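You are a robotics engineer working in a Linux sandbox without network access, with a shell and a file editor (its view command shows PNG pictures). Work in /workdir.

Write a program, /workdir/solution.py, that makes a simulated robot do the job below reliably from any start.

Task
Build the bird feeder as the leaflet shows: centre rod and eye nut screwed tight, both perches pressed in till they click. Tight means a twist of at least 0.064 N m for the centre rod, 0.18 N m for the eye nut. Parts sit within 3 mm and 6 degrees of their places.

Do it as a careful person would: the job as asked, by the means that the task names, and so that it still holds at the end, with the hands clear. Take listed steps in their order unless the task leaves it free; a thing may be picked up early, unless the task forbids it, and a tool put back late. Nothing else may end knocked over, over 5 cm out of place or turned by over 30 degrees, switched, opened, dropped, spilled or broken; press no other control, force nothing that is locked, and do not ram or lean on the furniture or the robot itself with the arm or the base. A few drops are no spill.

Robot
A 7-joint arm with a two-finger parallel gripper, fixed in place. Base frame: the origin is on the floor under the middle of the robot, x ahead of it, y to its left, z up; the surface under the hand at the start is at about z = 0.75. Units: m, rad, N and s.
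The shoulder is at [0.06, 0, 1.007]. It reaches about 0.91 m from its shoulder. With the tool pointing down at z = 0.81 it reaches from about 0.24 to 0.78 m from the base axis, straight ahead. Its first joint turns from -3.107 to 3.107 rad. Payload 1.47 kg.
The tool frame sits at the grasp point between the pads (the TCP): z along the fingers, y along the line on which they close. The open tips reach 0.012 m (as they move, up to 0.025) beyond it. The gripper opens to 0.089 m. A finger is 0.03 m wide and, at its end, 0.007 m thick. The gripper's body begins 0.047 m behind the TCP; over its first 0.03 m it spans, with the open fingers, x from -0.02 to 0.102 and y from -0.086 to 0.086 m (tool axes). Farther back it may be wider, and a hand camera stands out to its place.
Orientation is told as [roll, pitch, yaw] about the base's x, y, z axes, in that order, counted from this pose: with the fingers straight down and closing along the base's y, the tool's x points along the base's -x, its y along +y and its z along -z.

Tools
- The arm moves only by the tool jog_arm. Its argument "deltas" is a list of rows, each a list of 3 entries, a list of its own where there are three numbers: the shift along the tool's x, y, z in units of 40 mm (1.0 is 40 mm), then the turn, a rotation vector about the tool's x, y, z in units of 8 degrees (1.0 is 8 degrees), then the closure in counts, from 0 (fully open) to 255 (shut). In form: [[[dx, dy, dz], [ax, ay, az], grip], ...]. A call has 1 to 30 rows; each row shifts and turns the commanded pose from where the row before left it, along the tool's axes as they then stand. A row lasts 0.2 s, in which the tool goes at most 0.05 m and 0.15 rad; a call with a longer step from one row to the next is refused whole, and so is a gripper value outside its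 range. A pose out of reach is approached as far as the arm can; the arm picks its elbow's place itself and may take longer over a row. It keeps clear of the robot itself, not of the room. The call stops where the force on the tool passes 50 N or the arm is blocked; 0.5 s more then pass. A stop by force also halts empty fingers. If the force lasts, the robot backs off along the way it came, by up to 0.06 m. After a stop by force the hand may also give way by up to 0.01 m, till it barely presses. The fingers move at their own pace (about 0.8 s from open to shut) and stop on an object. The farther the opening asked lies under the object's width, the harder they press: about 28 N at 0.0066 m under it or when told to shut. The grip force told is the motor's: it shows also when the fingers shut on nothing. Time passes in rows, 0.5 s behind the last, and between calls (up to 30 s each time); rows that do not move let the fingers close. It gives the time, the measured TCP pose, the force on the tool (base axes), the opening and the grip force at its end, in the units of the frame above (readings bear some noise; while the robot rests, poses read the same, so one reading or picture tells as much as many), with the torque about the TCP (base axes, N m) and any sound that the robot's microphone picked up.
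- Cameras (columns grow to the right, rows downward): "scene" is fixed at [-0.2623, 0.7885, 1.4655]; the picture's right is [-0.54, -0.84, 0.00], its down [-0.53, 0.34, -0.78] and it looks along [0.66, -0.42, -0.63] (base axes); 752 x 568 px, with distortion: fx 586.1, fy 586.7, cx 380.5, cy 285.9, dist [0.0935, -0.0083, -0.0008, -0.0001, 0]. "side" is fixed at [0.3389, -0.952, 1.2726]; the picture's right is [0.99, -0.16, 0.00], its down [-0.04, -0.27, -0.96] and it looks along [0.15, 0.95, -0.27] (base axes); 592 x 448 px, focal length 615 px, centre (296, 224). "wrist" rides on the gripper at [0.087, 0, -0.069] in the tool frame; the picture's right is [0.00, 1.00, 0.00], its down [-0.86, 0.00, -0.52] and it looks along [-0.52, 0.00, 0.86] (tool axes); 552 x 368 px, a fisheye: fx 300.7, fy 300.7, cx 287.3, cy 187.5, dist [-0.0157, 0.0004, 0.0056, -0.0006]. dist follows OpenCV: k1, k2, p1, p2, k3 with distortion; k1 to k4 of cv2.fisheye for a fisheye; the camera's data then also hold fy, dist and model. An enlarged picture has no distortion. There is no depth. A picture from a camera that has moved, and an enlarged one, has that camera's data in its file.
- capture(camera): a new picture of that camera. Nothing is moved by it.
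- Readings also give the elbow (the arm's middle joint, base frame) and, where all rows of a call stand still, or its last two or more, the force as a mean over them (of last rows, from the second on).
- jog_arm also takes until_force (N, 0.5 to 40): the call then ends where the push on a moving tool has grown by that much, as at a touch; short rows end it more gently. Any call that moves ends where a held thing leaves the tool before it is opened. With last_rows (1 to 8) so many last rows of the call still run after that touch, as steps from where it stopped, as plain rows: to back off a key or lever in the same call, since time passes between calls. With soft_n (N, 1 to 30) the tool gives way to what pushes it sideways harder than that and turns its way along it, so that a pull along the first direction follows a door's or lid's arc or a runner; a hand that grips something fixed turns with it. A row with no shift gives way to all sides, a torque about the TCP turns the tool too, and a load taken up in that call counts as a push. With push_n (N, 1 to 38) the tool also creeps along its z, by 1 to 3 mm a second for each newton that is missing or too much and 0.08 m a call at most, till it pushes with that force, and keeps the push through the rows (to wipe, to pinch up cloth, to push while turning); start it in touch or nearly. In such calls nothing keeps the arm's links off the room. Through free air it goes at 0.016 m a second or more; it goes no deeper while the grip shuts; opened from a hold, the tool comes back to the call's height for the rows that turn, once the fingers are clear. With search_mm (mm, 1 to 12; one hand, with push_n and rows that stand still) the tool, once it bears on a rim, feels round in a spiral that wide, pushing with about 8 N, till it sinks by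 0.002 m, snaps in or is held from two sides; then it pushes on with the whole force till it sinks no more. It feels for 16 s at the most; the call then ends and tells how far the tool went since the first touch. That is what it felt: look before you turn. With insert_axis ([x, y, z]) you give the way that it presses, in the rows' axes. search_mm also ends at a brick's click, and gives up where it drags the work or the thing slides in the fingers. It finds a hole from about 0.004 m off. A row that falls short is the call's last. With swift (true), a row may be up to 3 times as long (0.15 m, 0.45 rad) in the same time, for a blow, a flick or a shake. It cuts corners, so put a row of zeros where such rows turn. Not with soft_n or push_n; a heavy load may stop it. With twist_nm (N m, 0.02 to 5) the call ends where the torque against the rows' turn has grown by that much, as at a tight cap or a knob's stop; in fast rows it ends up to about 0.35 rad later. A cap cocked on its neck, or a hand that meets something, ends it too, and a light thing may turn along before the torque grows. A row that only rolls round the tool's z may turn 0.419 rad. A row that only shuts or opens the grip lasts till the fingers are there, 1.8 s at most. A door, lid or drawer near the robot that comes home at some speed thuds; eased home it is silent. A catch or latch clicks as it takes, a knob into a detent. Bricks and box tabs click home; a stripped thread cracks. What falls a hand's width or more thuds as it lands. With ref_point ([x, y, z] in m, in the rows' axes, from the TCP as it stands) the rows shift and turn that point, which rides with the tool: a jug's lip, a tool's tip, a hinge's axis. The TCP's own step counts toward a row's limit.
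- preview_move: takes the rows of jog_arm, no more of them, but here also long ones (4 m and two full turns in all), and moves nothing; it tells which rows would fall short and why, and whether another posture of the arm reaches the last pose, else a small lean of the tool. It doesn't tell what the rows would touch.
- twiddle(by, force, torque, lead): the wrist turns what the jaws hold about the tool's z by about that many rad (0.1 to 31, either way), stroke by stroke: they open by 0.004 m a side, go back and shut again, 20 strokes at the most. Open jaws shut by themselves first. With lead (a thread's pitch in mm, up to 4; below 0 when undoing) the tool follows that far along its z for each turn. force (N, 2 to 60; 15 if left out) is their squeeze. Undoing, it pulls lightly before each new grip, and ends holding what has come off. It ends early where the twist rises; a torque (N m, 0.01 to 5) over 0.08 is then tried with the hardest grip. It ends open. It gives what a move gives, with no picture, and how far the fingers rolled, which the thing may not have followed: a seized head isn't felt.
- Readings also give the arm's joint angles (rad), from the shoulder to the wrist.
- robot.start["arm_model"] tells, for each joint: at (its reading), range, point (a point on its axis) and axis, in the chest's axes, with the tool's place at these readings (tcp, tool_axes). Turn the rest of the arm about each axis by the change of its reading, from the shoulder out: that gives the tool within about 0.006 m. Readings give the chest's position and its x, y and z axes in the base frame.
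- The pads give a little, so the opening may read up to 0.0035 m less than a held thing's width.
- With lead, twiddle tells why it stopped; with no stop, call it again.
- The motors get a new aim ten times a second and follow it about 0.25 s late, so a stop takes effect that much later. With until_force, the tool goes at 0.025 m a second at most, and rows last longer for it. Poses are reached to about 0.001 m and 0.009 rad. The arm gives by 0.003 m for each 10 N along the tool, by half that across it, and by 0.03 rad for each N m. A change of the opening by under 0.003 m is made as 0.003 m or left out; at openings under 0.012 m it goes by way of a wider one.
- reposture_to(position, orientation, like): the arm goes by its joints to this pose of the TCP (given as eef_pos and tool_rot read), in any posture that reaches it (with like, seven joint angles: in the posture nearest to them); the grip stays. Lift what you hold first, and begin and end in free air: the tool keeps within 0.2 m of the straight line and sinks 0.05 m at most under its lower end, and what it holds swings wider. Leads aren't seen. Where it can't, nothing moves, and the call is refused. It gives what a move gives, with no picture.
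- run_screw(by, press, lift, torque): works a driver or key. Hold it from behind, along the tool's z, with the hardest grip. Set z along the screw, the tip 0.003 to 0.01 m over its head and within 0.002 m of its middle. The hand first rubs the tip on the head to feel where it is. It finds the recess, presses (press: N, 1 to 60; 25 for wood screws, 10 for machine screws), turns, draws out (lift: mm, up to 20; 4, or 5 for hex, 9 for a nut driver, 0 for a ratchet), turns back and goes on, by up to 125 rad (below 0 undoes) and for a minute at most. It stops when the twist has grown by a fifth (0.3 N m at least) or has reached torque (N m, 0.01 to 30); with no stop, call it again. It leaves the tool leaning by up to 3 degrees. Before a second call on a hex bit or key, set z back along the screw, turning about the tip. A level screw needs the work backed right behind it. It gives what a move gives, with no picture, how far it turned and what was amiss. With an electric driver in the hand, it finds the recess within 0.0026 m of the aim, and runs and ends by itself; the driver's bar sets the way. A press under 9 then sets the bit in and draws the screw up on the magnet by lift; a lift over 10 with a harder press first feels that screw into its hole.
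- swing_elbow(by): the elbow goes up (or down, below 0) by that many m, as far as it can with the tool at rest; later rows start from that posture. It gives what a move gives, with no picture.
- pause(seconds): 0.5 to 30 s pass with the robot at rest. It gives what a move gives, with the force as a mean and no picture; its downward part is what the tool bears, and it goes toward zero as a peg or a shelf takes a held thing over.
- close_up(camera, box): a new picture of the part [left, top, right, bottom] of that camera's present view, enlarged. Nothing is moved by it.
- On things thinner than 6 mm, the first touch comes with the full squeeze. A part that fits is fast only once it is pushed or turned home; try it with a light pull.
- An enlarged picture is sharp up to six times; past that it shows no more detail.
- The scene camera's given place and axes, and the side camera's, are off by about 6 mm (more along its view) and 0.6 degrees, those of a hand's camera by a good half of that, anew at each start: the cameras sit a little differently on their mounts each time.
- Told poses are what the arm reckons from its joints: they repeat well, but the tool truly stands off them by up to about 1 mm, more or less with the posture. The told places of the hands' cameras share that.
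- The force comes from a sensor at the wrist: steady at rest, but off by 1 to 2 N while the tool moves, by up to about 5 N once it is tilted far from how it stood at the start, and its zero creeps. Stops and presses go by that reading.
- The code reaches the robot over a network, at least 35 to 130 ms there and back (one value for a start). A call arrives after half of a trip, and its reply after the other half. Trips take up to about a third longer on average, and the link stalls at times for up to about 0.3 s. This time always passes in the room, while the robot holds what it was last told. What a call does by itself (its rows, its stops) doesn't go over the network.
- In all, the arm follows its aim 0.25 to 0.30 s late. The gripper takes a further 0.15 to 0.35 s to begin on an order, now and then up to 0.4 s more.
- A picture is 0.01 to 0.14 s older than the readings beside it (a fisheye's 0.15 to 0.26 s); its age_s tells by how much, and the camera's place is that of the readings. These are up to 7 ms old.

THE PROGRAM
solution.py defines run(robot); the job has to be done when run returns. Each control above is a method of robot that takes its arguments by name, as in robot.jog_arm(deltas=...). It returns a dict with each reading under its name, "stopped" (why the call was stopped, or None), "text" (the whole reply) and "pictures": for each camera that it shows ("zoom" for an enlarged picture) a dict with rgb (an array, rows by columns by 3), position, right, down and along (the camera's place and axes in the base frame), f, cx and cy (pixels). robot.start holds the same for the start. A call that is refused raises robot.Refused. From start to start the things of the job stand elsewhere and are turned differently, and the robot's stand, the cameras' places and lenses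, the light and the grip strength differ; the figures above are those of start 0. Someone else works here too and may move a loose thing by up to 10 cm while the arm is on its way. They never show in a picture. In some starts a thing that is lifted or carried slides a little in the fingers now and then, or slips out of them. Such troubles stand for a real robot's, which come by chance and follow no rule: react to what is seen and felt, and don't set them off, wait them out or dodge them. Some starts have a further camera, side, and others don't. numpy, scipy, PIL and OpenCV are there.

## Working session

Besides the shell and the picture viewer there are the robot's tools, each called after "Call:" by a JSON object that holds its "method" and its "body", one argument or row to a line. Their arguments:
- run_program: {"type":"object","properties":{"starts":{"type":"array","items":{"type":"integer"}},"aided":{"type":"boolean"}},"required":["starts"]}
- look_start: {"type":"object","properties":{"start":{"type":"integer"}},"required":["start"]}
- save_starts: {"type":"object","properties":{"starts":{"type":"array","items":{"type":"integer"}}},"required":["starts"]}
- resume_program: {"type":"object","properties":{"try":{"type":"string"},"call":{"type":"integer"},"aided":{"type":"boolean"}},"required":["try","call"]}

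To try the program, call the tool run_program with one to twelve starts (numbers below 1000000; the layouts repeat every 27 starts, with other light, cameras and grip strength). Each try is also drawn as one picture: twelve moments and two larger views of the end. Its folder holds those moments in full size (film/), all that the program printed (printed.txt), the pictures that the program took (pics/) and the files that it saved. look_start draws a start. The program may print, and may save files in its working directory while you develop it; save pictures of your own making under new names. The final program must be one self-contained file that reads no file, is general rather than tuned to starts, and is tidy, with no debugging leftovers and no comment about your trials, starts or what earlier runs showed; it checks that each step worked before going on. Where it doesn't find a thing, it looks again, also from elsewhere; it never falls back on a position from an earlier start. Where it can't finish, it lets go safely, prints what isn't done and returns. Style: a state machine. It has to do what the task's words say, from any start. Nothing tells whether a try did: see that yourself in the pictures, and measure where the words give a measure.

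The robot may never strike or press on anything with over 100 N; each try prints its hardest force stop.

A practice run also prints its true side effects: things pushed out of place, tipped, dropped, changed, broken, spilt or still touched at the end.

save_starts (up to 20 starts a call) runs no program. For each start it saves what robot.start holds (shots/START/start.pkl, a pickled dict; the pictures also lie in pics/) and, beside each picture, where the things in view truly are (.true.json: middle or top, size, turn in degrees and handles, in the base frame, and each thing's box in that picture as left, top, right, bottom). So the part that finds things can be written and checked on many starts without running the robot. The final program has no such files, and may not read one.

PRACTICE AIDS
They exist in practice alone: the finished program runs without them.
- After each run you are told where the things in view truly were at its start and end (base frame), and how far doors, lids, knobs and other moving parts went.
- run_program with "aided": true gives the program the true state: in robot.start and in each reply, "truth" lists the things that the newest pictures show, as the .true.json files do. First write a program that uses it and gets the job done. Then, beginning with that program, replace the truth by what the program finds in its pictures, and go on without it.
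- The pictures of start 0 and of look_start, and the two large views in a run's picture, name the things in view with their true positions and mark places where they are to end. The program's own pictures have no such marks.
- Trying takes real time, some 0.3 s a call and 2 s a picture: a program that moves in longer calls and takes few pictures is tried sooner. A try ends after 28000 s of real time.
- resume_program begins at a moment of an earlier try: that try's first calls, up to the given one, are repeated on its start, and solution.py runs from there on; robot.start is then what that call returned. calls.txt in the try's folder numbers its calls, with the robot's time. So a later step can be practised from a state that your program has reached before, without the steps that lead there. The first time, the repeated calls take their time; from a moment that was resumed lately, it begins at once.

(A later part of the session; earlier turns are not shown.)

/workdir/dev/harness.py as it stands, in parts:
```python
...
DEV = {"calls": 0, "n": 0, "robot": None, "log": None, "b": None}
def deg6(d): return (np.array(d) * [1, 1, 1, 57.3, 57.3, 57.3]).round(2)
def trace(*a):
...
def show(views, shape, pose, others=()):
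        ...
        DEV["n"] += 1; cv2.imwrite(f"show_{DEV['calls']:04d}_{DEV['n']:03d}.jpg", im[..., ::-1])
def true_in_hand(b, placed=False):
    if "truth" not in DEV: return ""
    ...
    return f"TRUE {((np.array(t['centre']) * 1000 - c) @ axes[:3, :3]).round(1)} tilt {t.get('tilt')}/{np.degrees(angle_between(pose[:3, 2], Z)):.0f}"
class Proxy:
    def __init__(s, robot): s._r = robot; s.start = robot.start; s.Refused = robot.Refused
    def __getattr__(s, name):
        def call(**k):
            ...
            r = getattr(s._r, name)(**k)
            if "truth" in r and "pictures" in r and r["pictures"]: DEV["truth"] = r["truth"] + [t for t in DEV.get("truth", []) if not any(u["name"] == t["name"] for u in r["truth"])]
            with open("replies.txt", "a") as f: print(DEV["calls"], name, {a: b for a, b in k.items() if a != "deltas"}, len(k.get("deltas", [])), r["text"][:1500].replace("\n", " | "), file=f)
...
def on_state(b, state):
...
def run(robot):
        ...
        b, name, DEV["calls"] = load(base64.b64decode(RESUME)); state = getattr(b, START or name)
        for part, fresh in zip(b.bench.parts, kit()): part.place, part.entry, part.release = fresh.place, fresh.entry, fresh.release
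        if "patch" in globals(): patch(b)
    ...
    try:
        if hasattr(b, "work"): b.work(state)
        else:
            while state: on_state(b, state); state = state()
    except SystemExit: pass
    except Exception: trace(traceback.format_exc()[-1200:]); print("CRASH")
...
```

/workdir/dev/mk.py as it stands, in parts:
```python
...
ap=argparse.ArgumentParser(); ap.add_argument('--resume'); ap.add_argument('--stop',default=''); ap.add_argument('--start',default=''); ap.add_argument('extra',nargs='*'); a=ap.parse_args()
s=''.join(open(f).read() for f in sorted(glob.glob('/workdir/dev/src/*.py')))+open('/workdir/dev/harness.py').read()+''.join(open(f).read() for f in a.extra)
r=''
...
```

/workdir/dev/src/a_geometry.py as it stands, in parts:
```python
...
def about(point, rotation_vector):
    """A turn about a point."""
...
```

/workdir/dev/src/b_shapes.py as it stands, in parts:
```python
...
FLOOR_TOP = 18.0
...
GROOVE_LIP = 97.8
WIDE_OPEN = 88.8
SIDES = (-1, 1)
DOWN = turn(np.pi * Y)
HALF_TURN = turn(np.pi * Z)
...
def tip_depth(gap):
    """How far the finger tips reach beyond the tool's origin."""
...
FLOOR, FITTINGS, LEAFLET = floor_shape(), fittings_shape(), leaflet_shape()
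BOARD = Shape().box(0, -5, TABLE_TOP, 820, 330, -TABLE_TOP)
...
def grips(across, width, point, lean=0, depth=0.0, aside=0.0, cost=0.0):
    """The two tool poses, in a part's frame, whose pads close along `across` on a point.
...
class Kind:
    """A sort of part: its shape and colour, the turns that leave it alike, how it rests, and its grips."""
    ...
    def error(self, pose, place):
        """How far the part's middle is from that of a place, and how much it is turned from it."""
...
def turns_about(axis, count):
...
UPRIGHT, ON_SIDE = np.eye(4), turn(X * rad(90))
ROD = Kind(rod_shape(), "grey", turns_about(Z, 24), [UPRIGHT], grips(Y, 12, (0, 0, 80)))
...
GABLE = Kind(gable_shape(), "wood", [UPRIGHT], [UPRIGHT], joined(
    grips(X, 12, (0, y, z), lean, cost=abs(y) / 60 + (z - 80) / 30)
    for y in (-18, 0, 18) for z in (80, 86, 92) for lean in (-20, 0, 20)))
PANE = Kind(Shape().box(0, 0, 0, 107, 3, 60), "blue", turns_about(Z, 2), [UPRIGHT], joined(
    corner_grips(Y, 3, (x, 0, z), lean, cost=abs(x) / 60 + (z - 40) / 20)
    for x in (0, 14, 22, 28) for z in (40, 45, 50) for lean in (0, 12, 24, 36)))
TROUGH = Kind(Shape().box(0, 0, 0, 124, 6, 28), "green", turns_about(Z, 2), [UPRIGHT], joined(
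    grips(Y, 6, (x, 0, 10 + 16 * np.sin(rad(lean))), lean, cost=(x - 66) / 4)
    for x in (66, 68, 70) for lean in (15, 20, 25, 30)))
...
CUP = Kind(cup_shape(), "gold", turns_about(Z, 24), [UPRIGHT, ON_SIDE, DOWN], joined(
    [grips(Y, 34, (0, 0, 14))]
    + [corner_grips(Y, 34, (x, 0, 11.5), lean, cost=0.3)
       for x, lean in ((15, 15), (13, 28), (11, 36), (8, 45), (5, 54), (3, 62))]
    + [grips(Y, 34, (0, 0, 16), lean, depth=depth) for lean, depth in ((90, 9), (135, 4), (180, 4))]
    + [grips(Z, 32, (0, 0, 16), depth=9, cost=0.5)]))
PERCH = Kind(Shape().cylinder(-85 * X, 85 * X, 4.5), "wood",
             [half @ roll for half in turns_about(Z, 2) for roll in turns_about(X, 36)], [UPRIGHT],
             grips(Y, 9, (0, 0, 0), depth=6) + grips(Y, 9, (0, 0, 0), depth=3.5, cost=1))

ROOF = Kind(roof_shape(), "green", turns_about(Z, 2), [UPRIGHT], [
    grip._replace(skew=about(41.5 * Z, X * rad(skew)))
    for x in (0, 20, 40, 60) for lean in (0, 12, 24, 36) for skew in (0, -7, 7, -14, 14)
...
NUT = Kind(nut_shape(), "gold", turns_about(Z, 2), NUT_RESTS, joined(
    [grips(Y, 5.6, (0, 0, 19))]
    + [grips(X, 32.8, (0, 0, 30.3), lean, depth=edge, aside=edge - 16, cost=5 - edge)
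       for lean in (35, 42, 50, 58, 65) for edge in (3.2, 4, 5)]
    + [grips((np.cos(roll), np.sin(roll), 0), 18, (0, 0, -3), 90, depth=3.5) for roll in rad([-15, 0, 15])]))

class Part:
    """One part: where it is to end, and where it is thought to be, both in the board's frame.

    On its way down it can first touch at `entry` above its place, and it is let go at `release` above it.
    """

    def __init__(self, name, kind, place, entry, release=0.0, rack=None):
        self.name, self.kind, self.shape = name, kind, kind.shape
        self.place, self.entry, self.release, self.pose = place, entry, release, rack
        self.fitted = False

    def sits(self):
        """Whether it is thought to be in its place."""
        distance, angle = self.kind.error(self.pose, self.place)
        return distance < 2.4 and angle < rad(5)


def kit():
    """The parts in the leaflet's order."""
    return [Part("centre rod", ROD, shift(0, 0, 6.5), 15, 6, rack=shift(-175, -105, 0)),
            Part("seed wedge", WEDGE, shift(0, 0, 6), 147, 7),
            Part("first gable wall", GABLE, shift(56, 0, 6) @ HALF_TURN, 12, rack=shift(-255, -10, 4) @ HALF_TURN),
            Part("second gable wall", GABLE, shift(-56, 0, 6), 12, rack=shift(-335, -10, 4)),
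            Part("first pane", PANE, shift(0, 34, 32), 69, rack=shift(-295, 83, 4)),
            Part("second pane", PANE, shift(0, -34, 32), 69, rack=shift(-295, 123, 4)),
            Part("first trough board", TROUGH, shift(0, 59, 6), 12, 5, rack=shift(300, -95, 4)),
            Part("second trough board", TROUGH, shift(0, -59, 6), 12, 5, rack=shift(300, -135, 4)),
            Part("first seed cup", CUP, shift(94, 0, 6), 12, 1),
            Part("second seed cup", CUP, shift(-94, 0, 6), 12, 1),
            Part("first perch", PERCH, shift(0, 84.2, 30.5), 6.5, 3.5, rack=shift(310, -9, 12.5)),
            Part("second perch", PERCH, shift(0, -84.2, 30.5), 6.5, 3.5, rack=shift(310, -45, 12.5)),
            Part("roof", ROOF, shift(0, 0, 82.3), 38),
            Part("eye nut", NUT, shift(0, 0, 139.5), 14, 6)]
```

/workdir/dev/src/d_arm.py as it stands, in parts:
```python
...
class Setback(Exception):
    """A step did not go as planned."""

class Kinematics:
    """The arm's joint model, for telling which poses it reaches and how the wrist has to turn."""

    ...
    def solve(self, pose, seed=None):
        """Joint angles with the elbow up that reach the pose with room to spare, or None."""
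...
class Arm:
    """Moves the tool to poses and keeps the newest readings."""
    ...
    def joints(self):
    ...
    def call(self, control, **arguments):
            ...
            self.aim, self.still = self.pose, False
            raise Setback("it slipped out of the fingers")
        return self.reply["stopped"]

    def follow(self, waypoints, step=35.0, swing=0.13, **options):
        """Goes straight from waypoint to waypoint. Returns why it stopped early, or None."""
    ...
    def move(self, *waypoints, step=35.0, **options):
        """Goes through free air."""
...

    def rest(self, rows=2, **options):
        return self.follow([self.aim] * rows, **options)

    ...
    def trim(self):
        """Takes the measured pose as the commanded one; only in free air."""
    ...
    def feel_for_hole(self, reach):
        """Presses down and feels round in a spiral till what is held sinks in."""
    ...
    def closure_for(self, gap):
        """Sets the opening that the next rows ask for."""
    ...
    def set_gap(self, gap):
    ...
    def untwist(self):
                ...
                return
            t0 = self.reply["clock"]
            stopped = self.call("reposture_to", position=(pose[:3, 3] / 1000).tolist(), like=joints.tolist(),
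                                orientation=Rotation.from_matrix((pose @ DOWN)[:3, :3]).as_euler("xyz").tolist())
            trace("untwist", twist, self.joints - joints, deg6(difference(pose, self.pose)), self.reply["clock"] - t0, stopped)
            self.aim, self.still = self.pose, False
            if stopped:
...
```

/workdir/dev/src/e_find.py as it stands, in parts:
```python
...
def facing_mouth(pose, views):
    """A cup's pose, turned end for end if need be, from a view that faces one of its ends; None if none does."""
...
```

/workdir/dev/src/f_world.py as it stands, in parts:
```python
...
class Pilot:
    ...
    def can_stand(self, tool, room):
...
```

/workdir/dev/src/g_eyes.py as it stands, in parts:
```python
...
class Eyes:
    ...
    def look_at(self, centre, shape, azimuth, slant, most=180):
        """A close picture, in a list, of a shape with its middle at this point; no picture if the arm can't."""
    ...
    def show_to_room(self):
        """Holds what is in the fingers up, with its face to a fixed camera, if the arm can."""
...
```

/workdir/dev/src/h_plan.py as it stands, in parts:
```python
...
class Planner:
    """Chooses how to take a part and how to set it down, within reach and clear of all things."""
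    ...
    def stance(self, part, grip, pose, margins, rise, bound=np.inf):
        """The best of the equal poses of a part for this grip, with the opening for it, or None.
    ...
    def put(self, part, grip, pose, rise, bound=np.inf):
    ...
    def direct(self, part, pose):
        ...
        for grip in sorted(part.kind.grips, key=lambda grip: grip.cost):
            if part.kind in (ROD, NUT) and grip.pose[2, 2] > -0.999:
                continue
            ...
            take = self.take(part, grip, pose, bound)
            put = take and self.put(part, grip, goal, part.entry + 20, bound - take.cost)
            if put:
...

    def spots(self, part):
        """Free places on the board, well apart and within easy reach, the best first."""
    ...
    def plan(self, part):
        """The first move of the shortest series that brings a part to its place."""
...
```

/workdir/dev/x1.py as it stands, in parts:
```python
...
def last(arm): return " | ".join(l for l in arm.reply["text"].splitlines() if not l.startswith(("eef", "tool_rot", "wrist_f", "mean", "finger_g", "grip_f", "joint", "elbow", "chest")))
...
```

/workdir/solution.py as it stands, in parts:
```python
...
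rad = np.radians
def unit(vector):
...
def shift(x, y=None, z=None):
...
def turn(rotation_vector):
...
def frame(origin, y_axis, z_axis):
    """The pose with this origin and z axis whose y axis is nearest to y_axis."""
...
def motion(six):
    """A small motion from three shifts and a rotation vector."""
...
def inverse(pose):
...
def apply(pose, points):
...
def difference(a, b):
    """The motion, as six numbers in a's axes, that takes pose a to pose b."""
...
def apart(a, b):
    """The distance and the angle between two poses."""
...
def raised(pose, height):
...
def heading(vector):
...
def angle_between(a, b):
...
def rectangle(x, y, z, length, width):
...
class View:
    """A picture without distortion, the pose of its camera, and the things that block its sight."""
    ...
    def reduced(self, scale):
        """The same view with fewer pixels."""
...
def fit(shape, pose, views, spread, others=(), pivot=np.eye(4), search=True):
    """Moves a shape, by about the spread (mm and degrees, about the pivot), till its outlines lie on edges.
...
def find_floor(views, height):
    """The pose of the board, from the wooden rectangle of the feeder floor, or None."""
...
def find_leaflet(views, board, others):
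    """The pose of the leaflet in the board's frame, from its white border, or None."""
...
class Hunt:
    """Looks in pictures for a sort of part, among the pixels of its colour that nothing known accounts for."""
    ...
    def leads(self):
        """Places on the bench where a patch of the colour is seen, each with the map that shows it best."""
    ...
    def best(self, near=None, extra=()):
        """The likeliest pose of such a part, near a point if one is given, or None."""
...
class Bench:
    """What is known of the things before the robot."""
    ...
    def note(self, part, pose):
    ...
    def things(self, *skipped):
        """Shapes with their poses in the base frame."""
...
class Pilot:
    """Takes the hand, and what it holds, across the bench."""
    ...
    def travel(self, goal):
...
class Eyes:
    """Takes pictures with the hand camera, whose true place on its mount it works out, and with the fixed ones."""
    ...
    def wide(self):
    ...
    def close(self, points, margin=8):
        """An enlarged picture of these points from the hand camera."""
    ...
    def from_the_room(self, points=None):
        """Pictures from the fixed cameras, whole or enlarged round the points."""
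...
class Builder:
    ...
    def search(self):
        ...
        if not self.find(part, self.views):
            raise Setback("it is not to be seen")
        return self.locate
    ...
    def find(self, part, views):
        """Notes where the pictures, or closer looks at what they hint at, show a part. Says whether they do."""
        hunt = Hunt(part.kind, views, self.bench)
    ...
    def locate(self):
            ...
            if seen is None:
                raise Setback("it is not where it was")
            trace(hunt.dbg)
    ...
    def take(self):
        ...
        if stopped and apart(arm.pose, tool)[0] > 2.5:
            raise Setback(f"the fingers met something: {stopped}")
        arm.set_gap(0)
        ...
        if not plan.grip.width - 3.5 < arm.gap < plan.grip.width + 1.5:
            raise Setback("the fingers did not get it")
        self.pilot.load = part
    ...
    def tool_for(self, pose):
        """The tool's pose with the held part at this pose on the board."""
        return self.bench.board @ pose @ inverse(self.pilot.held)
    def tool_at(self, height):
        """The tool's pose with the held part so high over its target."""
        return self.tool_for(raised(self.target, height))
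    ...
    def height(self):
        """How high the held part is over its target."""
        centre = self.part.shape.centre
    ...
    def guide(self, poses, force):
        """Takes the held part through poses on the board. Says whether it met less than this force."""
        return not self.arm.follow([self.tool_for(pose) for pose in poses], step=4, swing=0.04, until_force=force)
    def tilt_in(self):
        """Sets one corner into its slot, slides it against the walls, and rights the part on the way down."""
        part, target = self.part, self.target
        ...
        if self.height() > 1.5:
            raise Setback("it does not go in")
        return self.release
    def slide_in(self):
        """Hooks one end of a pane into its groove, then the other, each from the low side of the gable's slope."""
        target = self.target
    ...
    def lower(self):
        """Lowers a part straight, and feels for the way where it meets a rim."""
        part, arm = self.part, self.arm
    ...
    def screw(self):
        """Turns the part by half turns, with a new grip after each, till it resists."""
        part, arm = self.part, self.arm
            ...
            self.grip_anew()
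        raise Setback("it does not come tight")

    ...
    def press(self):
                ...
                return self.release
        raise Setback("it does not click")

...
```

```bash
cd /workdir/dev; cat > src/i_build.py <<'EOF'
# ----------------------------------------------------------------------------------------------
# The job, as a state machine: each state does one step, checks it and returns the next state
# ----------------------------------------------------------------------------------------------
class Builder:
    PATIENCE = 16

    def __init__(self, robot):
        self.arm, self.bench = Arm(robot), Bench()
        self.pilot, self.planner = Pilot(self.arm, self.bench), Planner(self.arm, self.bench)
        self.eyes = Eyes(robot, self.arm, self.bench, self.pilot)
        self.views = [View(picture) for picture in robot.start["pictures"].values()]
        self.part = self.plan = self.target = self.trouble = None
        self.tries = self.misses = self.measures = self.strokes = 0
        self.slack = 0.0

    def work(self, state):
        while state:
            on_state(self, state)
            try:
                state = state()
            except Setback as setback:
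                trace("SETBACK", setback)
                self.trouble = setback
                self.tries += 1
                state = self.recover if self.tries < self.PATIENCE else self.give_up

    # ---- getting to know the bench ----

    def find_board(self):
        """Finds the feeder floor in the pictures at hand, else in new ones from all over the table."""
        bench = self.bench
        bench.board = None
        board = find_floor(self.views, bench.level)
        for bearing in rad([0, 45, -45, 90, -90]):
            spot = (450 * np.cos(bearing), 450 * np.sin(bearing), bench.level)
            if board is None and self.eyes.go_to_see(spot, 450, bearing + np.pi, 0):
                board = find_floor([self.eyes.wide()], bench.level)
        if board is None:
            self.views = self.eyes.from_the_room()
            raise Setback("the feeder floor is not to be seen")
        bench.board = board if board[:3, 1] @ board[:3, 3] > 0 else board @ HALF_TURN
        return self.calibrate

    def calibrate(self):
        """Looks at the floor from all round, to learn how the hand camera sits."""
        board, self.views = self.bench.board, []
        way_round = 1 if self.arm.joints[6] < 0 else -1
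        for azimuth, slant in rad([(40, 31), (110, 10), (180, 25), (250, 42), (320, 15)]):
            if self.eyes.go_to_see(apply(board, FLOOR_TOP * Z), 330, heading(board[:3, 3]) - way_round * azimuth, slant):
                self.views.append(self.eyes.close(apply(board, FLOOR.corners), 14))
        self.eyes.calibrate(self.views, height_known=False)
        return self.touch_floor

    def touch_floor(self):
        """Feels the height of the floor with the tips of the shut fingers."""
        arm, bench = self.arm, self.bench
        tools = [bench.board @ shift(x, -50, FLOOR_TOP + tip_depth(0)) @ yaw @ DOWN
                 for x in (92, -92) for yaw in turns_about(Z, 4)]
        tools = [tool for tool in tools if self.pilot.can_stand(raised(tool, 15), 6)]
        if not tools:
            raise Setback("the floor is out of reach")
        tool = min(tools, key=lambda tool: apart(arm.aim, tool)[1])
        arm.closure_for(0)
        self.pilot.travel(raised(tool, 15))
        arm.trim()
        touched = arm.follow([raised(tool, -10)], step=1.2, until_force=2)
        bench.board = raised(bench.board, (arm.pose - tool)[2, 3])
        arm.rise(30)
        miss = self.eyes.calibrate(self.views, height_known=True)
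        trace("calibrated", miss, bench.board[:3, 3], deg6(difference(UPRIGHT, self.eyes.correction)))
        if not touched or miss > 0.5:
            raise Setback("the floor is not where it was seen")
        arm.closure_for(WIDE_OPEN)
        return self.survey

    def overview(self):
        """Pictures of the whole board from above."""
        board, views = self.bench.board, []
        for x in (-330, -110, 110, 330):
            if self.eyes.go_to_see(apply(board, (x, 0, 0)), 380, heading(-board[:3, 1]), 0):
                views.append(self.eyes.close(apply(board, rectangle(x, 10, 0, 480, 480)), 0))
        return views

    def find(self, part, views):
        """Notes where the pictures, or closer looks at what they hint at, show a part. Says whether they do."""
        hunt = Hunt(part.kind, views, self.bench)
        pose = hunt.best()
        for point, _ in hunt.leads() if pose is None else ():
            pose = Hunt(part.kind, self.eyes.look_round(point, part.shape), self.bench).best(point)
            if pose is not None:
                break
        if pose is not None:
            self.bench.note(part, pose)
            trace("found", part.name, part.pose[:3, 3], np.degrees(angle_between(part.pose[:3, 2], Z)))
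        return pose is not None

    def survey(self):
        """Sees which way round the board lies, and where the leaflet and the loose parts are."""
        bench, views = self.bench, self.overview()
        racks = [fit(FITTINGS, board, views, (2, 2, 0.5, 0.1, 0.1, 0.5)) for board in (bench.board, bench.board @ HALF_TURN)]
        trace("racks", [round(float(r.share), 2) for r in racks])
        if racks[1].share > racks[0].share:
            bench.board = bench.board @ HALF_TURN
        self.eyes.calibrate_room()
        bench.leaflet = find_leaflet(views + self.eyes.from_the_room()[:1], bench.board, bench.things())
        trace("leaflet", None if bench.leaflet is None else bench.leaflet[:3, 3])
        for part in sorted(bench.parts, key=lambda part: -np.ptp(part.shape.bounds, axis=0).prod()):
            if part.pose is None:
                self.find(part, views)
        return self.choose

    # ---- fetching a part ----

    def choose(self):
        """Goes on to the next step of the leaflet."""
        part = next((part for part in self.bench.parts if not part.fitted), None)
        if part is None:
            return self.inspect
        self.part, self.plan, self.tries, self.misses, self.strokes = part, None, 0, 0, 0
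        return self.search if part.pose is None else self.locate

    def search(self):
        """Looks for the part round where it was last, then over the whole bench."""
        part, bench = self.part, self.bench
        last, part.pose = part.pose, None
        if last is not None:
            point = apply(bench.board, last[:3, 3] * (1, 1, 0))
            if self.eyes.go_to_see(point, 380, heading(point) + np.pi, 0):
                if self.find(part, [self.eyes.close(ball(point, 190), 0)]):
                    return self.locate
        if self.find(part, self.overview()) or self.find(part, self.eyes.from_the_room()):
            return self.locate
        part.pose = last
        raise Setback("it is not to be seen")

    def locate(self):
        """Takes a close look at where the part is thought to be."""
        part, bench = self.part, self.bench
        pose = bench.pose(part)
        centre = apply(pose, part.shape.centre)
        self.views = self.eyes.look_round(centre, part.shape)
        if part.rack is None and not part.near_place():
            seen = Hunt(part.kind, self.views, bench, part).best(centre, [pose])
        else:
            spread = (3, 3, 4, 3, 3, 3) if part.near_place() else (2.5, 2.5, 0.3, 0.05, 0.05, 1)
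            sighting = fit(part.shape, pose, self.views, spread, bench.things(part, BOARD), shift(part.shape.centre))
            trace(sighting.share)
            seen = sighting.pose if sighting.share > 0.45 else None
        if seen is None:
            raise Lost("it is not where it was")
        show(self.views, part.shape, seen, bench.things(part))
        trace("moved", deg6(difference(pose, seen)), true_at(self, seen))
        bench.note(part, self.mouth_known(seen) if part.kind is CUP else seen)
        if part.sits() and part.fast:
            part.fitted = True
            return self.choose
        return self.press if part.kind is PERCH and part.engaged() else self.take

    def mouth_known(self, pose):
        """A cup's pose with its mouth at the right end."""
        right = facing_mouth(pose, self.views)
        for side in SIDES:
            if right is None:
                views = self.eyes.look_at(apply(pose, CUP.shape.centre), CUP.shape, heading(side * pose[:3, 2]), rad(52), 30)
                right = facing_mouth(pose, self.views + views)
        return pose if right is None else right

    def take(self):
        """Has a last look from just above the part, and grips it."""
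        part, bench, arm = self.part, self.bench, self.arm
        self.tries += 1
        if self.tries >= self.PATIENCE:
            raise Setback("it does not come to its place")
        self.plan = plan = self.planner.plan(part)
        trace("plan", plan.cost, plan.final, apply(plan.grip.pose, (0, 0, tip_depth(plan.grip.width))), plan.grip.pose[:3, 2], np.degrees(apart(plan.grip.skew, UPRIGHT)[1]), plan.put.pose[2, :3])
        self.target, self.measures = inverse(bench.board) @ plan.put.pose, 0
        pose, grip, others = plan.take.pose, plan.grip.skew @ plan.grip.pose, bench.things(part)
        arm.closure_for(plan.take.opening)
        self.pilot.travel(raised(pose @ grip, Planner.HOVER))
        arm.trim()
        view = self.eyes.close(apply(pose, part.shape.corners), 14)
        level = inverse(pose) @ shift(apply(pose, part.shape.centre))
        seen = fit(part.shape, pose, [view], (2, 2, 0.3, 0.2, 0.2, 2), others, level)
        show([view], part.shape, seen.pose, others)
        trace("hover", seen.share, deg6(difference(pose @ level, seen.pose @ level)))
        if seen.share < 0.3:
            raise Setback("it has moved")
        tool = fit(part.shape, pose, [view, *self.views], (1, 1, 0.3, 0.1, 0.1, 1), others, level, search=False).pose @ grip
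        stopped = arm.follow([raised(tool, Planner.HOVER - 8), tool], step=5, until_force=5)
        if stopped and apart(arm.pose, tool)[0] > 2.5:
            raise Setback("the fingers met something")
        arm.set_gap(0)
        trace("gap", arm.gap, arm.force, deg6(difference(tool, arm.pose)), stopped)
        if not self.grips_it():
            raise Setback("the fingers did not get it")
        self.pilot.held = inverse(plan.grip.pose @ motion(difference(tool, arm.pose) * (1, 0, 1, 0, 1, 0)))
        if part.twist and part.engaged():
            return self.screw
        self.pilot.load = part
        arm.rise(25)
        return self.carry

    def grips_it(self):
        width = self.plan.grip.width
        return max(width - 3.5, width / 2) < self.arm.gap < width + 3

    def holding(self):
        return self.pilot.load is not None and self.grips_it()

    def tool_for(self, pose):
        """The tool's pose with the held part at this pose on the board."""
        return self.bench.board @ pose @ inverse(self.pilot.held)

    def tool_at(self, height):
        """The tool's pose with the held part so high over its target."""
        return self.tool_for(raised(self.target, height))

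    def height(self):
        """How high the held part is over its target."""
        centre = self.part.shape.centre
        return (apply(self.arm.pose @ self.pilot.held, centre) - apply(self.bench.board @ self.target, centre))[2]

    def carry(self):
        """Brings the part over its place, or over the spot where it is to be set down for another grip."""
        self.pilot.travel(self.tool_at(self.part.rim + 15 if self.plan.final else 20))
        if not self.holding():
            raise Lost("it slipped out of the fingers")
        return self.line_up if self.plan.final else self.set_down

    def set_down(self):
        self.guide([raised(self.target, -8)], 3, step=2.5)
        self.state("set")
        self.part.pose = self.target
        self.let_go(self.plan.put.opening)
        return self.locate

    def see_floor(self, views, others):
        """Notes where the floor has got to between its fences."""
        floor = fit(FLOOR, self.bench.board, views, (1.5, 1.5, 0.2, 0.05, 0.05, 0.5), others)
        trace("floor", floor.share, floor.length, deg6(difference(self.bench.board, floor.pose)))
        if floor.share > 0.6 and floor.length > 50:
            self.bench.board = floor.pose

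    def in_hand(self, *spreads):
        """How all cameras see the part lie between the pads, for each of the spreads."""
        part, held = self.part, self.pilot.held
        corners = apply(self.arm.pose @ held, part.shape.corners)
        views = [view.reduced(2.5 * np.linalg.norm(corners.mean(0) - view.eye))
                 for view in [self.eyes.close(corners, 16), *self.eyes.from_the_room(corners)]]
        self.views = views
        return [fit(part.shape, self.arm.pose @ held, views, spread, self.bench.things(part, BOARD),
                    inverse(held) @ shift(10 * Z)) for spread in spreads]

    def line_up(self):
        """Looks at the floor, and whether the part has slid in the fingers."""
        part, bench, arm = self.part, self.bench, self.arm
        arm.trim()
        self.see_floor([self.eyes.close(apply(bench.board, FLOOR.corners), 5)],
                       [*bench.things(part, FLOOR, BOARD), (part.shape, arm.pose @ self.pilot.held)])
        still, slid = self.in_hand((0.9, 0.6, 0.9, 0.3, 0.7, 0.3), (6, 0.6, 6, 0.3, 6, 0.3))
        trace("in hand", still.share, slid.share, true_at(self, arm.pose @ self.pilot.held))
        if self.measures < 2 and slid.share > still.share + 0.05 or ALWAYS and not self.measures:
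            return self.measure
        return {GABLE: self.tilt_in, TROUGH: self.tilt_in, CUP: self.tilt_in, PANE: self.slide_in}.get(part.kind, self.lower)

    def measure(self):
        """Holds the part up to the fixed cameras, to see how it lies in the fingers now."""
        self.measures += 1
        self.eyes.show_to_room()
        still, slid = self.in_hand((1, 0.6, 1, 0.3, 1, 0.3), (8, 0.6, 8, 0.3, 10, 0.3))
        show(self.views, self.part.shape, slid.pose, self.bench.things(self.part, BOARD))
        trace("measure", still.share, slid.share, slid.length, *[deg6(difference(UPRIGHT, inverse(self.arm.pose) @ s.pose @ inverse(self.pilot.held))) for s in (still, slid)])
        if slid.share > max(still.share + 0.03, 0.5):
            trace("NOTE slid")
            self.pilot.held = inverse(self.arm.pose) @ slid.pose
        return self.carry

    # ---- putting it in ----

    def state(self, tag):
        trace(tag, self.height(), deg6(difference(self.bench.board @ shift(self.target[:3, 3]), self.arm.pose @ self.pilot.held @ inverse(self.target) @ shift(self.target[:3, 3]))),
              self.arm.force, self.arm.gap, (self.arm.reply["stopped"] or "")[:20])

    def guide(self, poses, force, step=4.0):
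        """Takes the held part through poses on the board. Says whether it met less than this force."""
        return not self.arm.follow([self.tool_for(pose) for pose in poses], step, 0.04, until_force=force)

    def tilt_in(self):
        """Sets one corner into its slot, slides it against the walls, and rights the part on the way down."""
        part, target = self.part, self.target
        half, tilt, inside = {GABLE: ((6, 30), (8, 3.5), (2.6, 3.5)),
                              TROUGH: ((62, 3), (2, 12), (3.5, 2.2)),
                              CUP: ((17, 0), (8, 0), (3.2, 0))}[part.kind]
        inside = np.multiply(inside, (1, 1.35, 0.7)[self.misses % 3])
        hand = apply(inverse(self.bench.board), self.tool_for(target)[:3, 3])
        sides = np.where(np.abs(target[:2, 3]) > 1, np.sign(target[:2, 3]), np.copysign(1, hand[:2])) * np.sign(half)
        corner = target[:3, 3] + np.append(sides * half, part.rim)
        lean = np.cross(Z, np.append(sides * rad(tilt), 0))

        def pose(inward, depth, share):
            return shift(-np.append(sides * inward, depth)) @ about(corner, share * lean) @ raised(target, part.rim)

        self.guide([pose(inside, -6, 1)], 6, step=8)
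        for stage, force in (((inside, 2, 1), 6), ((-1.3, 2.8, 1), 10), ((-1, 3.8, 0), 10)):
            self.guide([pose(*stage)], force)
            self.state("stage")
        for force in (6, 12):
            if 1.5 < self.height() < part.rim - 2.5 or force == 6:
                self.guide([raised(target, 2), raised(target, -0.5)], force)
                self.state("down")
        if self.height() > part.rim - 4:
            raise Setback("it does not go in")
        return self.release

    def slide_in(self):
        """Hooks one end of a pane into its groove, then the other, each from the low side of the gable's slope."""
        target = self.target
        side = np.sign(target[1, 3])
        end = np.copysign(1, apply(inverse(self.bench.board), self.tool_for(target)[:3, 3])[0])
        higher = (0, 1, -1)[self.misses % 3]

        def pose(along, first, second):
            first, second = (np.array([x * 53.5, side * out, GROOVE_LIP - target[2, 3] + up + higher])
                             for x, (out, up) in ((end, first), (-end, second)))
            tilt = turn(np.cross(end * X, unit(first - second)))
            foot = target[:3, 3]
            return shift(foot + first + end * along * X) @ tilt @ shift(-foot - end * 53.5 * X) @ target

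        for stage in ((-1.5, (3, 5), (3, 13)), (-1.5, (3, 0.6), (3, 8.6)), (-1.5, (-1, 0.6), (-1, 8.6)),
                      (-1.5, (-0.8, -3), (-0.8, 5)), (1.4, (0, -3), (3, 5)), (1.4, (0, -3.5), (3, 0.6)),
                      (1.4, (0, -3.5), (-1, 0.6)), (1.2, (0, -5), (-0.8, -4)), (0, (0, -9), (0, -9))):
            if not self.guide([pose(*stage)], 4):
                self.state(str(stage))
                raise Setback("it does not go in")
        self.guide([raised(target, -1)], 5)
        self.state("down")
        if self.height() > 9:
            raise Setback("it does not go in")
        return self.release

    def lower(self):
        """Lowers a part straight, and feels for the way where it meets a rim."""
        part, arm = self.part, self.arm
        for twist in rad([0, 0.5, -1, 1.5, -2]):
            arm.follow([raised(arm.aim, -self.height() - 1.5)], step=4, until_force=5)
            self.state("down")
            if self.height() < 3:
                return self.centre_grip if part.twist else self.release
            if self.height() > part.rim + 3:
                break
            arm.follow([about(apply(arm.aim @ self.pilot.held, (0, 0, 0)), twist * Z) @ arm.aim])
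            arm.feel_for_hole(3)
            self.state("felt")
        raise Setback("it does not go in")

    def centre_grip(self):
        """Takes a new grip on a part that stands on its thread, if it has slid off the axis of the hand."""
        arm = self.arm
        tool = arm.aim @ self.pilot.held @ self.plan.grip.pose
        self.bench.note(self.part, arm.pose @ self.pilot.held)
        self.pilot.load = None
        if np.dot(apart(arm.aim, tool), (1, 40)) > 2:
            arm.set_gap(self.plan.take.opening)
            arm.move(tool, step=3)
            arm.set_gap(0)
            self.pilot.held = inverse(self.plan.grip.pose)
        return self.screw

    def twist_on(self, angle, **options):
        """Turns the held part on its thread. Says whether the twist stopped it."""
        arm = self.arm
        stopped = arm.follow([arm.aim @ shift(0, 0, share * angle / (2 * np.pi)) @ turn(Z * share * angle)
                              for share in (0.5, 1)], swing=0.2, **options)
        self.bench.note(self.part, arm.pose @ self.pilot.held)
        return stopped

    def grip_anew(self):
        """Lets go, takes the wrist half a turn back, and grips again at the height that the thread has reached."""
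        arm = self.arm
        arm.set_gap(20 if self.part.kind is ROD else 44)
        self.slack = arm.twist
        back = raised(arm.aim, max(-self.height() - self.part.release - 1, 0))
        arm.move(*[back @ turn(-Z * np.pi * share) for share in (0.5, 1)], swing=0.4)
        arm.set_gap(0)
        if not self.grips_it():
            raise Setback("the fingers did not get it")

    def screw(self):
        """Turns the part by half turns, with a new grip after each, till it resists."""
        while self.strokes < 36:
            self.strokes += 1
            if self.arm.joints[6] > 1.0:
                self.grip_anew()
            stopped = self.twist_on(min(1.5 - self.arm.joints[6], np.pi), twist_nm=0.04 + 0.35 * self.part.twist)
            if stopped or self.strokes < 3: self.state(f"stroke {self.strokes} {self.arm.joints[6]} {self.arm.reply['moment']}")
            if stopped:
                return self.tighten
        self.strokes = 0
        raise Setback("it does not come tight")

    def tighten(self):
        """Turns on in small steps till the twist is well over what is asked."""
        part, arm = self.part, self.arm
        log = []
        for step in range(30):
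            if arm.joints[6] > 2.4:
                self.grip_anew()
            self.twist_on(0.1)
            first = self.slack - arm.twist
            arm.rest(1)
            lasting = self.slack - arm.twist
            log.append((round(first * 100), round(lasting * 100)))
            if lasting > 1.25 * part.twist + 0.01 or first > 2 * part.twist + 0.01:
                trace("twist", self.slack, log)
                part.fast = True
                part.place = shift(part.place[:3, 3]) @ turn(Z * heading(part.pose[:3, 0]))
                return self.release
            if step > 1 and first < 0.035 + 0.1 * part.twist:
                break
        trace("NOTE not tight yet", self.slack, log)
        return self.screw

    def let_go(self, opening):
        self.arm.set_gap(opening)
        self.pilot.load = None
        self.arm.rise(30)

    def release(self):
        part = self.part
        part.pose = raised(part.place, part.release * (part.kind is PERCH))
        self.let_go(self.plan.put.opening)
        return self.press if part.kind is PERCH else self.check

    def press(self):
        """Presses a perch into its clips with the tips of the shut fingers, harder each time, till it clicks."""
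        part, arm = self.part, self.arm
        tool = self.planner.press(part)
        arm.closure_for(0)
        self.pilot.travel(raised(tool, 18))
        arm.trim()
        for force in (12, 20, 28, 35, 40):
            if not arm.follow([raised(tool, 8), raised(tool, -3 - 0.6 * force)][force > 12:], step=1.5, until_force=force):
                raise Setback("it is not in its clips")
            height = (arm.pose - tool)[2, 3]
            trace("press", force, height, deg6(difference(tool, arm.pose)), arm.force, arm.snapped)
            if height < 1.6 and (arm.snapped or force == 40):
                arm.snapped, part.fast, part.pose = False, True, part.place
                arm.rise(30)
                arm.closure_for(WIDE_OPEN)
                return self.check
        raise Setback("it does not click")

    def check(self):
        """Looks, from more sides if need be, whether the part sits in its place."""
        part, bench, self.views = self.part, self.bench, []
        centre = apply(bench.board @ part.place, part.shape.centre)
        inward = heading(bench.board[:3, :3] @ -part.place[:3, 3]) if part.place[:2, 3].any() else heading(centre)
        pivot = shift(part.shape.centre)
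        for veer, slant in rad([(-40, 45), (40, 45), (0, 10), (100, 35)]):
            views = self.eyes.look_at(centre, part.shape, inward + veer, slant, 30)
            if views and not self.views:
                views += self.eyes.from_the_room(apply(bench.board @ part.place, part.shape.corners))
            self.views += views
            seen = fit(part.shape, bench.board @ part.place, self.views, (1, 1, 5, 3, 3, 1), bench.things(part, FLOOR), pivot)
            bench.note(part, seen.pose)
            trace("check", len(self.views), seen.share, seen.length, deg6(difference(part.place @ pivot, part.pose @ pivot)), true_at(self, bench.board @ part.place))
            if seen.share > 0.55 and seen.length > 30 and part.sits():
                show(self.views, part.shape, seen.pose, bench.things(part, FLOOR))
                if part.kind is CUP:
                    bench.note(part, self.mouth_known(seen.pose))
                part.fitted = part.sits()
                break
        if not part.fitted:
            raise Setback("it does not sit in its place")
        part.pose = part.place
        return self.choose

    # ---- trouble, and the end ----

    def recover(self):
        """Gets the hand clear after a setback, and picks the step to go on with."""
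        arm, pilot, part = self.arm, self.pilot, self.part
        if self.holding():
            self.misses += 1
            arm.rise(np.clip(part.rim + 15 - self.height(), 5, 160))
            if part.rack is None and self.misses % 3 == 0:
                self.turn_back()
                return self.carry
            return self.measure
        if pilot.load is not None:
            self.bench.note(part, arm.pose @ pilot.held)
            self.trouble = Lost(self.trouble)
        self.let_go(max(arm.gap, self.plan.take.opening if self.plan else WIDE_OPEN))
        if part is None:
            return self.find_board
        return self.search if part.pose is None or isinstance(self.trouble, Lost) else self.locate

    def turn_back(self):
        """Changes the plan, so that the part goes back to where it was taken from."""
        self.plan = self.plan._replace(put=self.plan.take, final=False)
        self.target = inverse(self.bench.board) @ self.plan.take.pose

    def give_up(self):
        """Puts back what is in the fingers, and lets go."""
        trace("GIVE UP")
        if self.holding():
            with contextlib.suppress(Setback):
                self.arm.rise(40)
                self.turn_back()
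                self.carry()
            with contextlib.suppress(Setback):
                self.arm.follow([raised(self.arm.aim, -self.height() - 8)], step=3, until_force=3)
        with contextlib.suppress(Setback):
            self.let_go(max(self.arm.gap, self.plan.take.opening if self.plan else WIDE_OPEN))
        print(f"Stopped at the {self.part.name if self.part else 'feeder floor'}: {self.trouble}.")
        return self.report

    def inspect(self):
        """Has a last look at the feeder from above, and goes back to a part that has left its place."""
        bench, views = self.bench, []
        for azimuth in rad([60, 120]):
            if self.eyes.go_to_see(apply(bench.board, 50 * Z), 380, heading(bench.board[:3, 0]) + azimuth, rad(25)):
                views.append(self.eyes.close(apply(bench.board, ball(50 * Z, 150)), 0))
        self.see_floor(views, bench.things(FLOOR, BOARD))
        for part in bench.parts:
            seen = fit(part.shape, bench.pose(part), views, (1, 1, 1, 1, 1, 1), bench.things(part, FLOOR))
            trace("inspect", part.name, seen.share, seen.length)
            if seen.length > 40 and seen.share < 0.3 and not part.doubted:
                part.fitted, part.doubted = False, True
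        return self.report if all(part.fitted for part in bench.parts) else self.choose

    def report(self):
        missing = [part.name for part in self.bench.parts if not part.fitted]
        print(f"Not done: {', '.join(missing)}." if missing else "The bird feeder is built.")


def run(robot):
    builder = Builder(robot)
    builder.work(builder.find_board)


EOF
python - <<'EOF'
def sub(f,a,b,n=1):
    s=open('/workdir/dev/'+f).read(); assert s.count(a)>=1,(f,a); open('/workdir/dev/'+f,'w').write(s.replace(a,b) if n==0 else s.replace(a,b,n))
s=open('/workdir/dev/src/b_shapes.py').read()
i=s.index('class Part:'); j=s.index('def kit():')
s=s[:i]+'''class Part:
    """One part: where it is to end, and where it is thought to be, both in the board's frame.

    On its way down it can first touch at `entry` above its place, and it is let go at `release` above it.
    A part with a thread is tight at `twist`, in N m.
    """

    def __init__(self, name, kind, place, entry, release=0.0, rack=None, twist=0.0):
        self.name, self.kind, self.shape = name, kind, kind.shape
        self.place, self.release, self.rim, self.twist = place, release, entry - release, twist
        self.pose = self.rack = rack
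        self.fast = not twist and kind is not PERCH
        self.fitted = self.doubted = False

    def offset(self):
        return apply(self.pose, self.shape.centre) - apply(self.place, self.shape.centre)

    def near_place(self):
        return np.linalg.norm(self.offset()[:2]) < 15

    def engaged(self):
        """Whether it has been put on its thread or its clips."""
        return np.linalg.norm(self.offset()[:2]) < 4 and self.offset()[2] < self.release + 3

    def sits(self):
        distance, angle = self.kind.error(self.pose, self.place)
        return distance < 2.4 and angle < rad(5)


'''+s[j:]
s=s.replace('rack=shift(-175, -105, 0))','rack=shift(-175, -105, 0), twist=0.064)').replace('139.5), 14, 6)','139.5), 14, 6, twist=0.18)')
s=s.replace('''
ROOF = Kind(''','''FINGERTIPS = grips(X, 0, (0, 0, 0), depth=-4.5) + grips(Y, 0, (0, 0, 0), depth=-4.5, cost=2)

ROOF = Kind(''')
open('/workdir/dev/src/b_shapes.py','w').write(s)
sub('src/h_plan.py','part.entry + 20','part.rim + 20')
sub('src/h_plan.py','if part.kind in (ROD, NUT) and','if part.twist and')
sub('src/h_plan.py','''    def spots(self''','''    def press(self, part):
        """The tool's pose with the tips of the shut fingers on a perch that is in its place."""
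        choices = [(grip.cost + stance.cost, stance.pose @ grip.pose) for grip in FINGERTIPS
                   if (stance := self.stance(part, grip, self.bench.board @ part.place, (0.5,), 36))]
        if not choices:
            raise Setback("it is out of reach")
        return min(choices, key=lambda choice: choice[0])[1]

    def spots(self''')
sub('src/d_arm.py','''class Kinematics:''','''class Lost(Setback):
    """A part is not where it was thought to be."""


class Kinematics:''')
sub('src/d_arm.py','raise Setback("it slipped out','raise Lost("it slipped out')
sub('src/d_arm.py','''    def rest(self''','''    def rise(self, height):
        """Goes straight up, as far as the arm reaches."""
        while height > 0 and self.kinematics.solve(raised(self.aim, height)) is None:
            height -= 5
        self.move(raised(self.aim, max(height, 0)), step=6)

    def rest(self''')
sub('src/d_arm.py','''            t0 = self.reply["clock"]
''','')
sub('src/d_arm.py','''            trace("untwist", twist, self.joints - joints, deg6(difference(pose, self.pose)), self.reply["clock"] - t0, stopped)
''','')
s=open('/workdir/dev/harness.py').read()
i=s.index('def true_in_hand'); j=s.index('class Proxy')
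s=s[:i]+'''ALWAYS = False
def true_at(b, pose):
    """true middle of the part less the believed one, in board axes, counted from the true floor"""
    if "truth" not in DEV: return ""
    c = apply(pose, b.part.shape.centre)
    word = {"first gable wall": "gable", "second gable wall": "gable", "first trough board": "trough", "second trough board": "trough"}.get(b.part.name, b.part.name.split()[-1])
    ts = [t for t in DEV["truth"] if word in t["name"]]; fl = [t for t in DEV["truth"] if "floor" in t["name"]]
    if not ts or not fl: return "no truth"
    t = min(ts, key=lambda t: np.linalg.norm(np.array(t["centre"]) * 1000 - c))
    off = np.array(fl[0]["centre"]) * 1000 - apply(b.bench.board, (0, 0, 16))
    return f"TRUE {((np.array(t['centre']) * 1000 - off - c) @ b.bench.board[:3, :3]).round(1)} tilt {t.get('tilt')}/{np.degrees(angle_between(pose[:3, 2], Z)):.0f}"
'''+s[j:]
s=s.replace("part.place, part.entry, part.release = fresh.place, fresh.entry, fresh.release","part.rim, part.release = fresh.rim, fresh.release")
s=s.replace('''        if hasattr(b, "work"): b.work(state)
        else:
            while state: on_state(b, state); state = state()
''','''        b.work(state)
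''')
open('/workdir/dev/harness.py','w').write(s)
EOF
echo 'ALWAYS = True' > x4.py; ./mk.py x4.py; python -m pyflakes ../solution.py 2>/dev/null | head; cat t8.py | head -30
```

```text
from core import *
class R: pass
def setup(i):
    r=R(); r.start=startof(i); arm=Arm(r); b=Bench(); b.board=trueboard(i); used=[]
    for p in b.parts:
        if p.pose is None:
            t=[x for x in truth(i) if p.name.split()[-1] in x['name'] and x['centre'] not in used][0]; used.append(t['centre'])
            T=turn(Z*rad(t['yaw']))
            if t['tilt']>60: T=T@(turn(X*rad(t['tilt'])) if p.kind is NUT else turn(Y*rad(t['tilt'])))
            T[:3,3]=np.array(t['centre'])*1000-T[:3,:3]@p.shape.centre; b.note(p,T)
    sv=View(r.start['pictures']['scene']); sv.pose=b.board@inverse(fit(FLOOR,b.board,[sv],(14,14,8,.5,.5,.7)).pose)@sv.pose
    f=f'/tmp/leaf{i}.npy'
    if not os.path.exists(f): np.save(f,find_leaflet([sv],b.board,b.things()))
    b.leaflet=np.load(f)
    return arm,b
def desc(b,plan):
    g=plan.grip.pose; tip=apply(g,(0,0,tip_depth(plan.grip.width)))
    return f'cost {plan.cost:.2f} tip {tip.round(0)} z {g[:3,2].round(2)} camup {g[2,0]:.1f} take {plan.take.cost:.2f}/{plan.take.opening} put {plan.put.cost:.2f} final {plan.final}'
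if __name__=='__main__':
  for i in map(int,sys.argv[1:]):
    arm,b=setup(i); pl=Planner(arm,b)
    for p in b.parts:
        t=time.time()
        try:
            for k in range(4):
                plan=pl.plan(p)
                if p.kind in (CUP,NUT,ROOF,WEDGE) or plan.cost>4: print(i,p.name,desc(b,plan),round(time.time()-t,1))
                if plan.final: break
                b.note(p,plan.put.pose)
        except Setback as e: print(i,p.name,e,round(time.time()-t,1))
```

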